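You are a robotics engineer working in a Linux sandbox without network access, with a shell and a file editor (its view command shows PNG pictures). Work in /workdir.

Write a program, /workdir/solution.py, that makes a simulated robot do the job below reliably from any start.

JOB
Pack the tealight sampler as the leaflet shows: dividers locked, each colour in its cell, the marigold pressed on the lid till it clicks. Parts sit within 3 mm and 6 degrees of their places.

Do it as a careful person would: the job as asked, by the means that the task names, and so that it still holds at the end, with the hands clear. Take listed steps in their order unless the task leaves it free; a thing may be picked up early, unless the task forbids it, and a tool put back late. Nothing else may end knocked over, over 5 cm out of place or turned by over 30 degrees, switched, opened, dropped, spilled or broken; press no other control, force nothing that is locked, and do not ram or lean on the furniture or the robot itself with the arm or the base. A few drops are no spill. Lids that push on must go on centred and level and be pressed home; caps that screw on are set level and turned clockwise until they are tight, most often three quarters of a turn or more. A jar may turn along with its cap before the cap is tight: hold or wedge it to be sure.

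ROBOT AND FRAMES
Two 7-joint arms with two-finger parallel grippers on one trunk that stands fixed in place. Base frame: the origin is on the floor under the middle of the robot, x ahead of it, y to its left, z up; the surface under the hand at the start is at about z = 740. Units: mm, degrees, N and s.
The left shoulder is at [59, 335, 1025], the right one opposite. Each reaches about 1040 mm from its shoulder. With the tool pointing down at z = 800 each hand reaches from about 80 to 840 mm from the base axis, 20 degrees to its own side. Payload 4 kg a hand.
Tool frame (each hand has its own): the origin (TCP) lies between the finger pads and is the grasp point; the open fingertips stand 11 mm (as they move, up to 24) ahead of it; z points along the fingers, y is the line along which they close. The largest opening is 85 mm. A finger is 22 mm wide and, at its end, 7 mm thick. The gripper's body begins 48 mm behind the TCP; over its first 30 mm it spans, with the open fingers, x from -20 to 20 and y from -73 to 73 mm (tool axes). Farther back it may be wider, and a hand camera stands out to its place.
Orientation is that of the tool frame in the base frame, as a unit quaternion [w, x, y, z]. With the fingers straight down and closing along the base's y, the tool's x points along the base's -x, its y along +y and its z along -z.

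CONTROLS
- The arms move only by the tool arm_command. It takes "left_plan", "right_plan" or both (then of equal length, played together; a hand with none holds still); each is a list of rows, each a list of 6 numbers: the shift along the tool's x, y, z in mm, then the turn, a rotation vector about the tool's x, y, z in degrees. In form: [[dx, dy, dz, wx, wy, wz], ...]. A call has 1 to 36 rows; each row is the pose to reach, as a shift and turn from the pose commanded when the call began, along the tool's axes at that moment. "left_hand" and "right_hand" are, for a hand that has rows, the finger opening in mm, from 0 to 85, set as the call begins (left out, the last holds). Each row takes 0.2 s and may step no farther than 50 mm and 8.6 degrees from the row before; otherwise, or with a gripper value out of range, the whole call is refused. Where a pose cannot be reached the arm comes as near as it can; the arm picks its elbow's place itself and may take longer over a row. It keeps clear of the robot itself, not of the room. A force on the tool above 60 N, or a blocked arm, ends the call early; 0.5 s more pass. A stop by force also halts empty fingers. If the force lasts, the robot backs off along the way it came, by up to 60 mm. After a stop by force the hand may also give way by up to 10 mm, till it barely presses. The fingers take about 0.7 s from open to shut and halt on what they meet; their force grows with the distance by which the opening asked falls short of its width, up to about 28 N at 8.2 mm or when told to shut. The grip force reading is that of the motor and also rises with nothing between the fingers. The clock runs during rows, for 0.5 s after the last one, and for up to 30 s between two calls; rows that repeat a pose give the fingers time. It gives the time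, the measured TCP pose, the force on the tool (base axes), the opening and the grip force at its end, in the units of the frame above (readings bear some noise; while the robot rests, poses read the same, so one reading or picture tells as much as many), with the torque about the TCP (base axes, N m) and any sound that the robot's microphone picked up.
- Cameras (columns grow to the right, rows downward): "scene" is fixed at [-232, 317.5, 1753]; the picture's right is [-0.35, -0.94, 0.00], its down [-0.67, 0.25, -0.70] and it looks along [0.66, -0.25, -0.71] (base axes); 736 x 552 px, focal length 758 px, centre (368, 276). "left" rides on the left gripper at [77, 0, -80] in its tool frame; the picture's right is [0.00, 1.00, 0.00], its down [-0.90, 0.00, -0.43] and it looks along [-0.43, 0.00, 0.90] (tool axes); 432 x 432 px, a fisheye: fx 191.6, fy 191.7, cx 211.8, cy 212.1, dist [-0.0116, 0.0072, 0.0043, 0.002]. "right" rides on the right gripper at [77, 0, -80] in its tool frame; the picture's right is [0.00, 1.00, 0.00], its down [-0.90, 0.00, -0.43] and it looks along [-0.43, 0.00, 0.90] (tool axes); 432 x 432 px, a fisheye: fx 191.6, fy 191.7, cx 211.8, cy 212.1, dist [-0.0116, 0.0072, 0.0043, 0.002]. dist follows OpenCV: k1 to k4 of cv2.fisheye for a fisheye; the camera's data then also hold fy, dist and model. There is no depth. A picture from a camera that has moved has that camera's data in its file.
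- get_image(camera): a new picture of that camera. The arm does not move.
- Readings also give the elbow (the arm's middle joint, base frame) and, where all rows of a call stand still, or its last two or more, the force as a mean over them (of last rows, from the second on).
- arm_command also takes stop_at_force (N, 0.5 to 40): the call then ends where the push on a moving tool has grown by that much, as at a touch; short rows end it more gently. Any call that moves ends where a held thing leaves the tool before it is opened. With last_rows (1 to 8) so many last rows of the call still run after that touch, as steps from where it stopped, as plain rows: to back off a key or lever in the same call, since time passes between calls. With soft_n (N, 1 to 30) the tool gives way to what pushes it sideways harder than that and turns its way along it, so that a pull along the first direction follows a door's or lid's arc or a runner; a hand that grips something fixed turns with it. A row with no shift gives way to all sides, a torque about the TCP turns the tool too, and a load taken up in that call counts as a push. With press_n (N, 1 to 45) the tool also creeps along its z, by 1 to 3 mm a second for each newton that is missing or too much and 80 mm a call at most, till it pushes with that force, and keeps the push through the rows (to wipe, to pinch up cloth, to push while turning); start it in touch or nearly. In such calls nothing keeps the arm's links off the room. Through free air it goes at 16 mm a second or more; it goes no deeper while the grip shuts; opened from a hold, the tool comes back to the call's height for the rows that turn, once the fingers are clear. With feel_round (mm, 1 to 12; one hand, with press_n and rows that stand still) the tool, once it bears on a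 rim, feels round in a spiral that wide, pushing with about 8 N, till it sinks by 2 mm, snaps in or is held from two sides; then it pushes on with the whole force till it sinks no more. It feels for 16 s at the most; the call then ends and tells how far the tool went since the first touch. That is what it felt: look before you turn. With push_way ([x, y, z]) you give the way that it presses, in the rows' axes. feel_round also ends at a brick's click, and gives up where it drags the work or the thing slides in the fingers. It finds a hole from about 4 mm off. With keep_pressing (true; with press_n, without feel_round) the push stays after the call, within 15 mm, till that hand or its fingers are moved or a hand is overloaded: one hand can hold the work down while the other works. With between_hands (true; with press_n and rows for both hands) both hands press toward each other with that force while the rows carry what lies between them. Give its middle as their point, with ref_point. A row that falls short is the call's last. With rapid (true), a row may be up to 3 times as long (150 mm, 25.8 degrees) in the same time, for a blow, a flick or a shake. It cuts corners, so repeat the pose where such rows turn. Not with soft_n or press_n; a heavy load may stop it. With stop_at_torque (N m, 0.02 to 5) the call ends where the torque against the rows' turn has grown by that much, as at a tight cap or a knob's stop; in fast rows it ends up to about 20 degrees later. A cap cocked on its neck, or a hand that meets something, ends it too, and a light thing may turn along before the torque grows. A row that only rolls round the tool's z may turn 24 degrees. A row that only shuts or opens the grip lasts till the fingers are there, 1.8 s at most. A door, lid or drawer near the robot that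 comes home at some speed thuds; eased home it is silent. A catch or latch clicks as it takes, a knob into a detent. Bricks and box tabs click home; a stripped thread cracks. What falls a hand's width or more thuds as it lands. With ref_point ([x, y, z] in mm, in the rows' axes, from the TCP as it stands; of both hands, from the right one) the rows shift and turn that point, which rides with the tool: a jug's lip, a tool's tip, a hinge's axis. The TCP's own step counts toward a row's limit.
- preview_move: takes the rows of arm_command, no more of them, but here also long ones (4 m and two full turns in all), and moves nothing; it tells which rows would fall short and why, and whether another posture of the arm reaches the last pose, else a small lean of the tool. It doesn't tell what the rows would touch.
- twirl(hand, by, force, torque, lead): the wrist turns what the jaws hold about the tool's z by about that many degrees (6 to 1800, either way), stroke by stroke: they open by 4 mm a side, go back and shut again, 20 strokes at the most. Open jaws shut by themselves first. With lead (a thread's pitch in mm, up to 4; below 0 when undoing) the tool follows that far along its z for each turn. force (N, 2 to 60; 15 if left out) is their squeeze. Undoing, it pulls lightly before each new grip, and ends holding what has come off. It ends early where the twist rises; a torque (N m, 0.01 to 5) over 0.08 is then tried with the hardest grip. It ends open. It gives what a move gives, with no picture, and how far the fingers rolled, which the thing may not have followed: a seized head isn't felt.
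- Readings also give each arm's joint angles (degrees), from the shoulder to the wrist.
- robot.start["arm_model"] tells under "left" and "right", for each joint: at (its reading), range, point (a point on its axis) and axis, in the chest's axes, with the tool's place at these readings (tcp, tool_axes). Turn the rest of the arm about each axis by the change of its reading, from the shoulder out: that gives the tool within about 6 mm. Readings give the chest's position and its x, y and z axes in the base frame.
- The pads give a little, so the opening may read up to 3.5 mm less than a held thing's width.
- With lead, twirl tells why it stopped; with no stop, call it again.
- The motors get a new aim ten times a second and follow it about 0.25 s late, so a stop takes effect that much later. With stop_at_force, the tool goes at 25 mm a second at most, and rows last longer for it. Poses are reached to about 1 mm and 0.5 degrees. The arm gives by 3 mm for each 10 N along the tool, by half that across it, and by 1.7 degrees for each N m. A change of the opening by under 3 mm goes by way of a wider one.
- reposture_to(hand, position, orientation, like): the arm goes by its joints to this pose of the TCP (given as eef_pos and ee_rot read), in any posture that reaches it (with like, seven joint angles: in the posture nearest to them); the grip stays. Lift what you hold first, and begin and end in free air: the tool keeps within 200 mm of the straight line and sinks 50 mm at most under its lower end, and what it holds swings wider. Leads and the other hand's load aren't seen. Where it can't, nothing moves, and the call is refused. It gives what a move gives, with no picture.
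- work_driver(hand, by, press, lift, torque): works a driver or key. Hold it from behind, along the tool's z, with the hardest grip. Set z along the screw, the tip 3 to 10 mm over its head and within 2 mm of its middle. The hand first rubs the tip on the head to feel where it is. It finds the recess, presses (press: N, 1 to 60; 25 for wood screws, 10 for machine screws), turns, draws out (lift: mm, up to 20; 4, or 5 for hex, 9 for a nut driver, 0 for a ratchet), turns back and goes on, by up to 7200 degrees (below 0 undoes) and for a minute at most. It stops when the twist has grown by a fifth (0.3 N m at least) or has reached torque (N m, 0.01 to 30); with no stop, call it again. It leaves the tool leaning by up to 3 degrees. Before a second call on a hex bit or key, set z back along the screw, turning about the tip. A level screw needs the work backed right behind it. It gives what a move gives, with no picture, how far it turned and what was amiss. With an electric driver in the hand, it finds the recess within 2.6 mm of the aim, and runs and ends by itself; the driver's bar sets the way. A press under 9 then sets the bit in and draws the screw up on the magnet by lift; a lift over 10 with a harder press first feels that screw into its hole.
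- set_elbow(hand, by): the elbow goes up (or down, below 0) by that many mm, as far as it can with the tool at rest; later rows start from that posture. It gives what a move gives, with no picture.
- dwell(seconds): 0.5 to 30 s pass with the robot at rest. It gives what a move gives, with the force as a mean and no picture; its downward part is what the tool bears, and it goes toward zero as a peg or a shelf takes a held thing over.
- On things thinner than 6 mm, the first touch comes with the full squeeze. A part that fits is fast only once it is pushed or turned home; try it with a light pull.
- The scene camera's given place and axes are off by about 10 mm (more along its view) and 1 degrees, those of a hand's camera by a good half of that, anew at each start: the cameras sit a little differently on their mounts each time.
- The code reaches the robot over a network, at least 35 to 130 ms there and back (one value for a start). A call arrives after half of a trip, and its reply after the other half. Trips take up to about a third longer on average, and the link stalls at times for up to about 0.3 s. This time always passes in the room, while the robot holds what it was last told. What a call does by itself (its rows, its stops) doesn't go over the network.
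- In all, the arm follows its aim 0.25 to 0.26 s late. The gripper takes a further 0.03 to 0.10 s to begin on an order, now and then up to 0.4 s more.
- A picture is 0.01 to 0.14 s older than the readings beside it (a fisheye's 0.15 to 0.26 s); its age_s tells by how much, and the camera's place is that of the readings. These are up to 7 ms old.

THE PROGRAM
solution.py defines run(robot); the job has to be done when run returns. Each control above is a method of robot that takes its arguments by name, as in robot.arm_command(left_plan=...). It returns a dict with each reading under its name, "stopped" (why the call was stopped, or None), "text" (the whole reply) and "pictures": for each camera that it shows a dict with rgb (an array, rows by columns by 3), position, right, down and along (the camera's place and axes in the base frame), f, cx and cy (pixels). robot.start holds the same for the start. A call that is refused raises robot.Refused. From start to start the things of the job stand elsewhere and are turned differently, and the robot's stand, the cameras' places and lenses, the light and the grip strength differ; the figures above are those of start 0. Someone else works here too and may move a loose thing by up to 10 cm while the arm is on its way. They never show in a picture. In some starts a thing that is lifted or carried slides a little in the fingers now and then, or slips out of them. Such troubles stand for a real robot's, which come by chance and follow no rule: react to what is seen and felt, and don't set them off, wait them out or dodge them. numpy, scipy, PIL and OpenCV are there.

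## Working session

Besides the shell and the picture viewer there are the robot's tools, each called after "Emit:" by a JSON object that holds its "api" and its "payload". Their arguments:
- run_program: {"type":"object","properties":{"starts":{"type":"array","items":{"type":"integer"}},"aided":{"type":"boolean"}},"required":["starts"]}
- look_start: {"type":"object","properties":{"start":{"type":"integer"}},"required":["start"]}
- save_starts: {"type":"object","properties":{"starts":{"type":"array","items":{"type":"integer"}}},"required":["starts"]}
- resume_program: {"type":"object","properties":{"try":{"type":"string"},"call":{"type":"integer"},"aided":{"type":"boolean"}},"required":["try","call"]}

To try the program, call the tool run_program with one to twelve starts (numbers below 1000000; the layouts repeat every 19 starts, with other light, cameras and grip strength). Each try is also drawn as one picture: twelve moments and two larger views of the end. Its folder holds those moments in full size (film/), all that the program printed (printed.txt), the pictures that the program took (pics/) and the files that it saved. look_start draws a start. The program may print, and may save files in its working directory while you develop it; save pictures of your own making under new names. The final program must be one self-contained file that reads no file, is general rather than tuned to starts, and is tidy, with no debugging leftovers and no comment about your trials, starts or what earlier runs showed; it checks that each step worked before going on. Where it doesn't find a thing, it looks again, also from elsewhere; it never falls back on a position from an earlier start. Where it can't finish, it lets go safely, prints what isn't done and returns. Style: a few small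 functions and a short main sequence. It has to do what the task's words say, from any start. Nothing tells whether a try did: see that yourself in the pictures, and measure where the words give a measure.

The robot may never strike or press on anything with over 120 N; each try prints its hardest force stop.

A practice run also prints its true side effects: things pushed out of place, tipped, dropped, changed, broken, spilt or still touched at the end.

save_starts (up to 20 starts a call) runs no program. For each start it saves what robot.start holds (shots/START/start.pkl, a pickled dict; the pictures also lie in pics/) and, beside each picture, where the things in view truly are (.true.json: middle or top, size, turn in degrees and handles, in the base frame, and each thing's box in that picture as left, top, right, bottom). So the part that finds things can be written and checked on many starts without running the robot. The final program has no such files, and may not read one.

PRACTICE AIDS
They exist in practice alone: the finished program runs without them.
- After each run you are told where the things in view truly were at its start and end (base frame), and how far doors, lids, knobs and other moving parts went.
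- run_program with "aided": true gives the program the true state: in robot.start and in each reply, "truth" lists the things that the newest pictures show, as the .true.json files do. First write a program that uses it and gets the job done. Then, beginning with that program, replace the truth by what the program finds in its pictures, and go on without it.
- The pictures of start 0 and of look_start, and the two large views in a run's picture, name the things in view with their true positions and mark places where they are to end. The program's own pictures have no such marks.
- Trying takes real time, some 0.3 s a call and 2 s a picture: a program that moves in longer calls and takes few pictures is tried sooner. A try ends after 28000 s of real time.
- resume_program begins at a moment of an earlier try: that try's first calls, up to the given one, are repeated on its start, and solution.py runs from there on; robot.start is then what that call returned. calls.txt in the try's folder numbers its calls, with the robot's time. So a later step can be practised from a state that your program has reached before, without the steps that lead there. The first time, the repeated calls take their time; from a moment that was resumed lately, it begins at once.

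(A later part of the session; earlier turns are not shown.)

View /workdir/open.png

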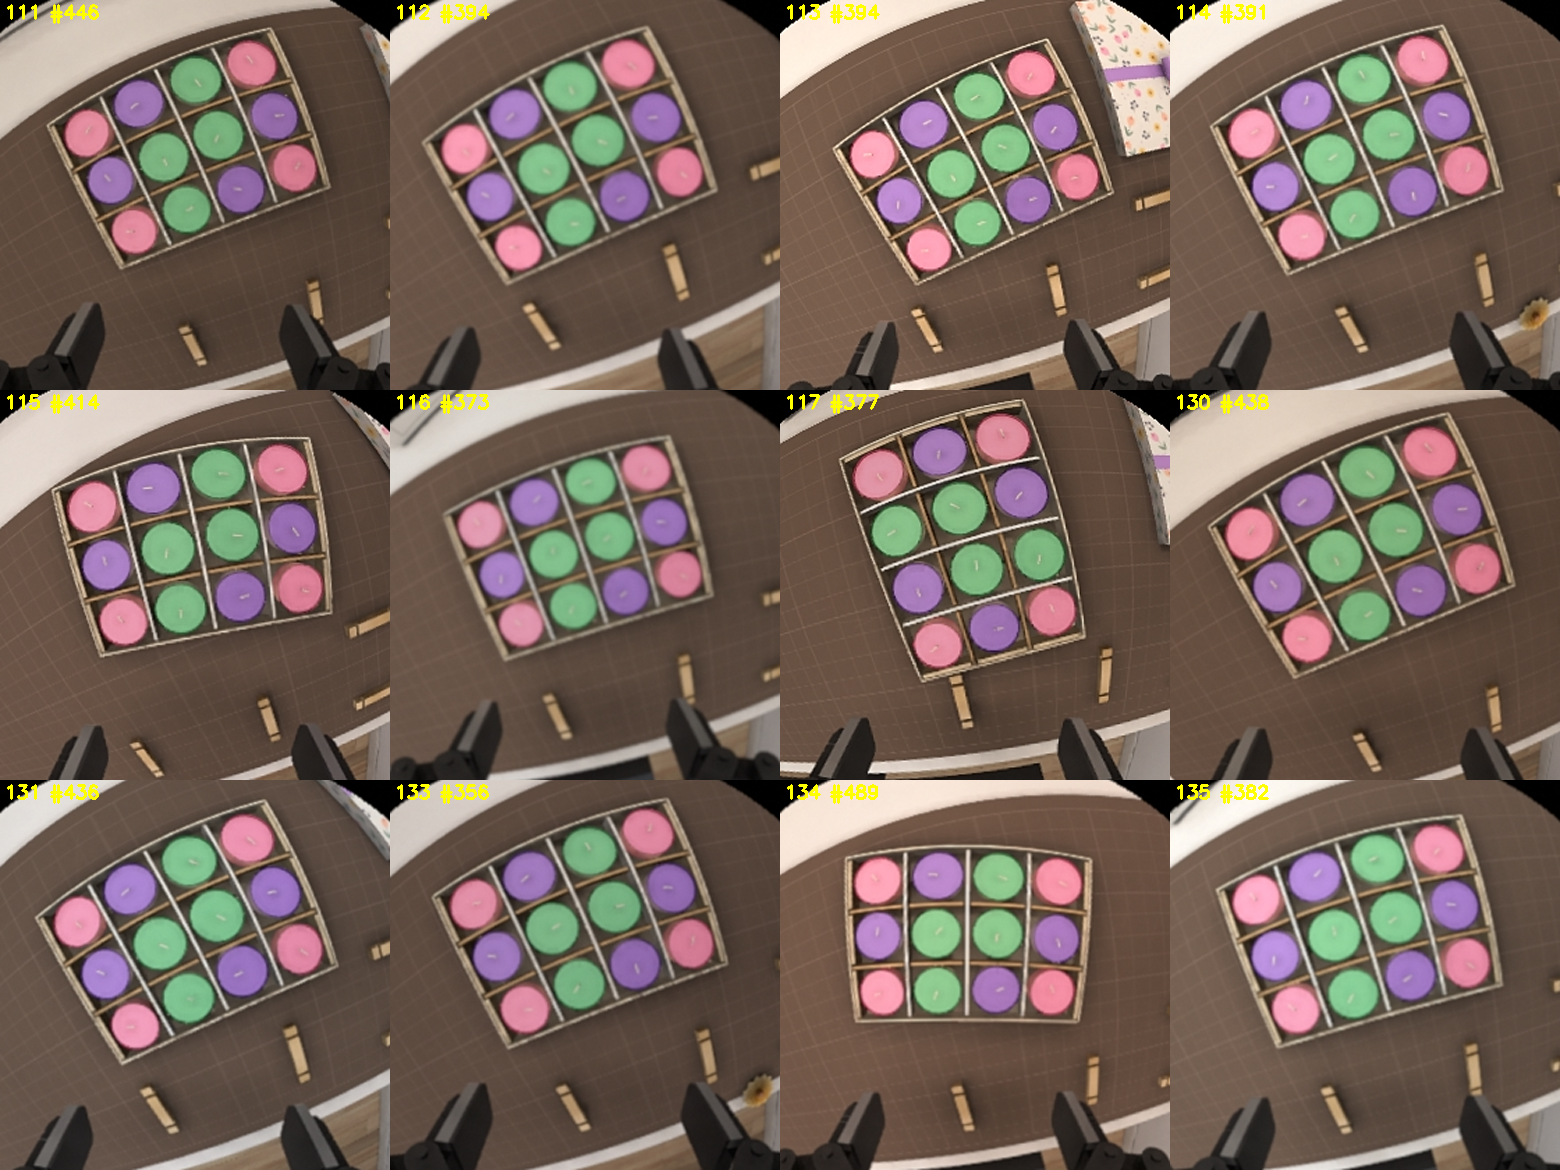

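View /workdir/closed.png

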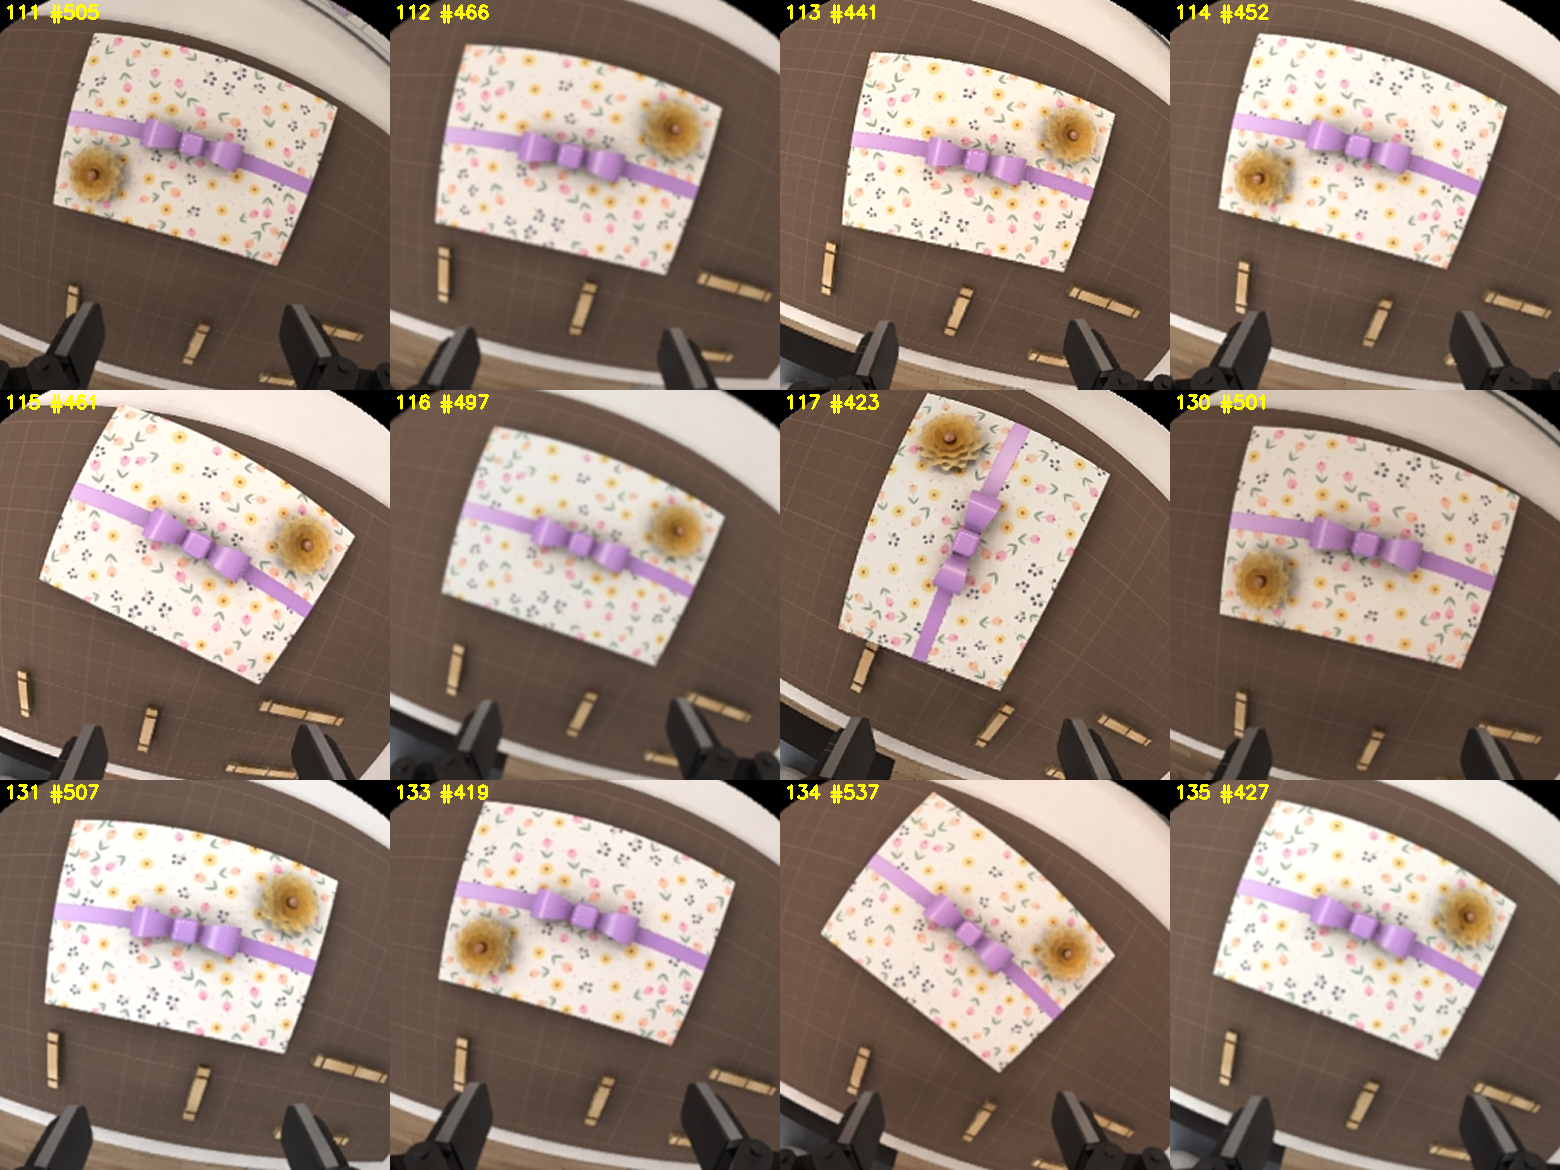

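View /workdir/m.png

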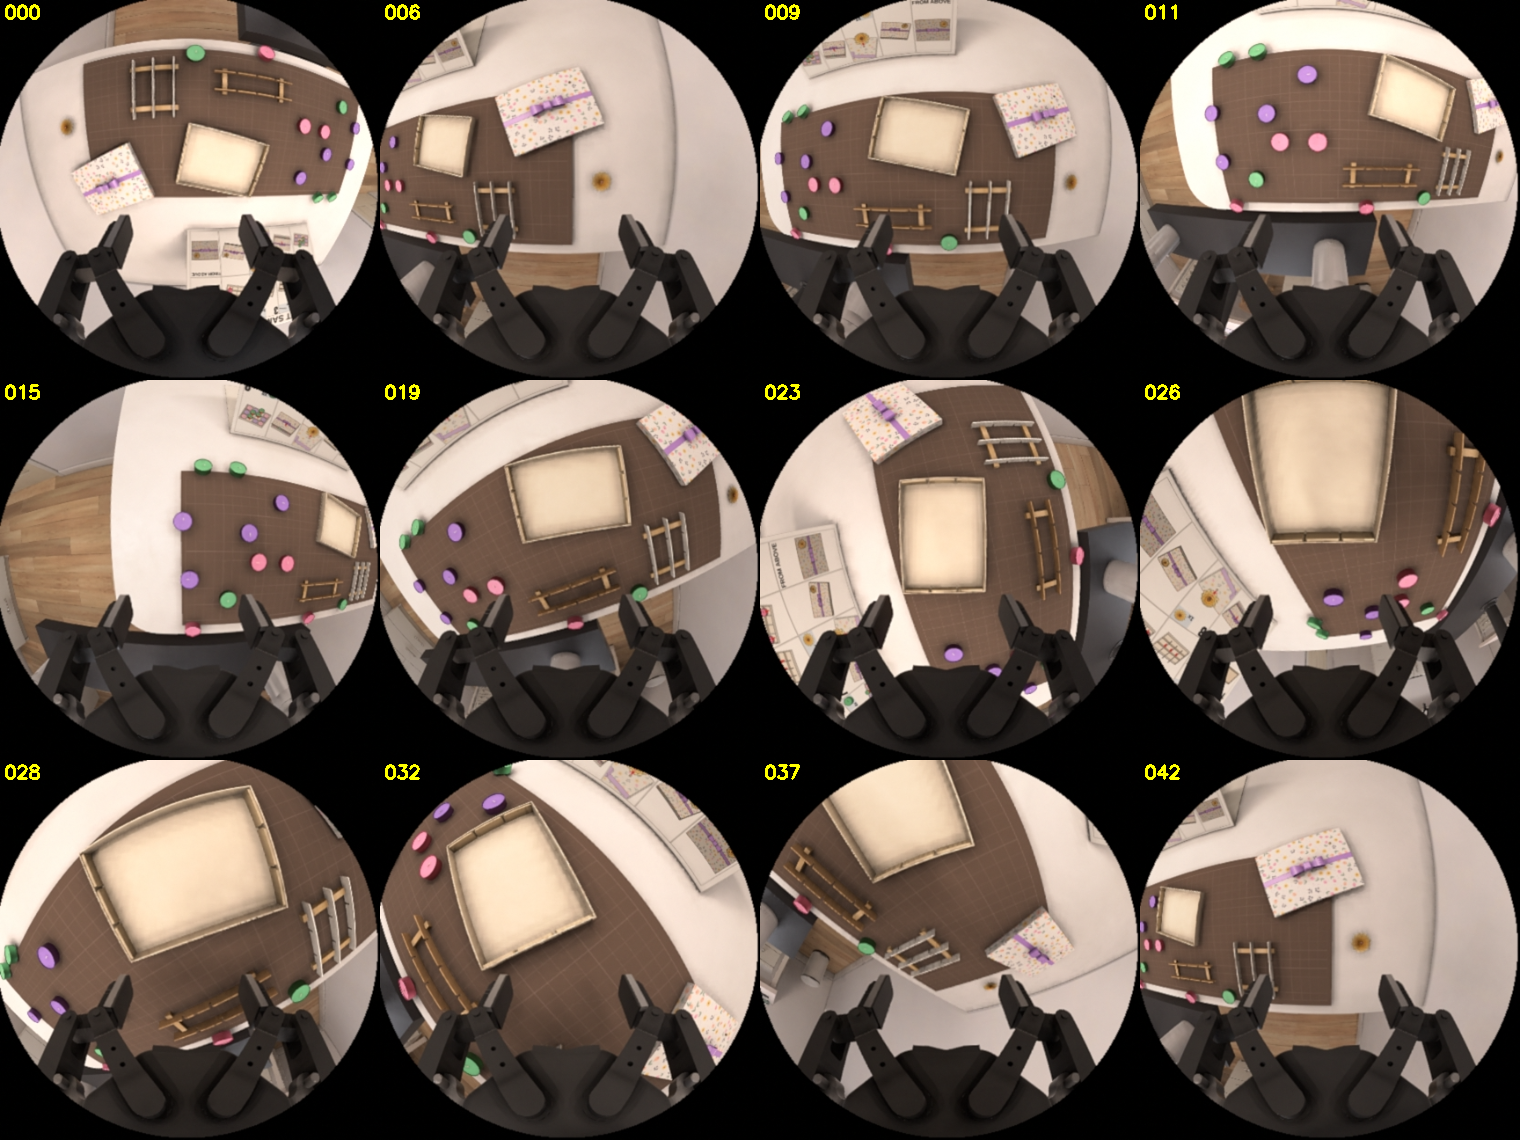

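```bash
cd /workdir; cmp solution.py runs/042_start135/solution.py && cmp solution.py runs/041_start99/solution.py && echo same; grep -nE "open\(|pickle|truth|imwrite|imread|_log|import " solution.py; grep -n "print(" solution.py; cat runs/04[12]_start*/printed.txt | sort | uniq -c | sort -rn; grep -l "left the fingers" runs/04[12]_start*/printed.txt | wc -l
```

```text
same
6:from contextlib import suppress
7:from dataclasses import dataclass, replace
8:from typing import Callable
10:import cv2
11:import numpy as np
12:from numpy.linalg import inv, norm
13:from scipy import ndimage
14:from scipy.optimize import differential_evolution
15:from scipy.spatial.transform import Rotation
1457:            print(f"Trouble: {trouble}")
1468:        print(f"Trouble: {trouble}")
1489:        print("Done.")
1491:        print(f"Not done: {trouble}, and the steps after it")
     24 Done.
      4 Trouble: the long divider left the fingers
      3 Trouble: the short divider left the fingers
      2 Trouble: the mint tealight left the fingers
      2 Trouble: the marigold left the fingers
      2 Trouble: the marigold did not click
      2 Trouble: the lid left the fingers
      1 Trouble: the views of the tray do not agree
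      1 Trouble: the rose tealight left the fingers
      1 Trouble: the mint tealight is not where it was
      1 Trouble: the marigold was not gripped well
      1 Trouble: the fingers met something on their way to the long divider
8
```

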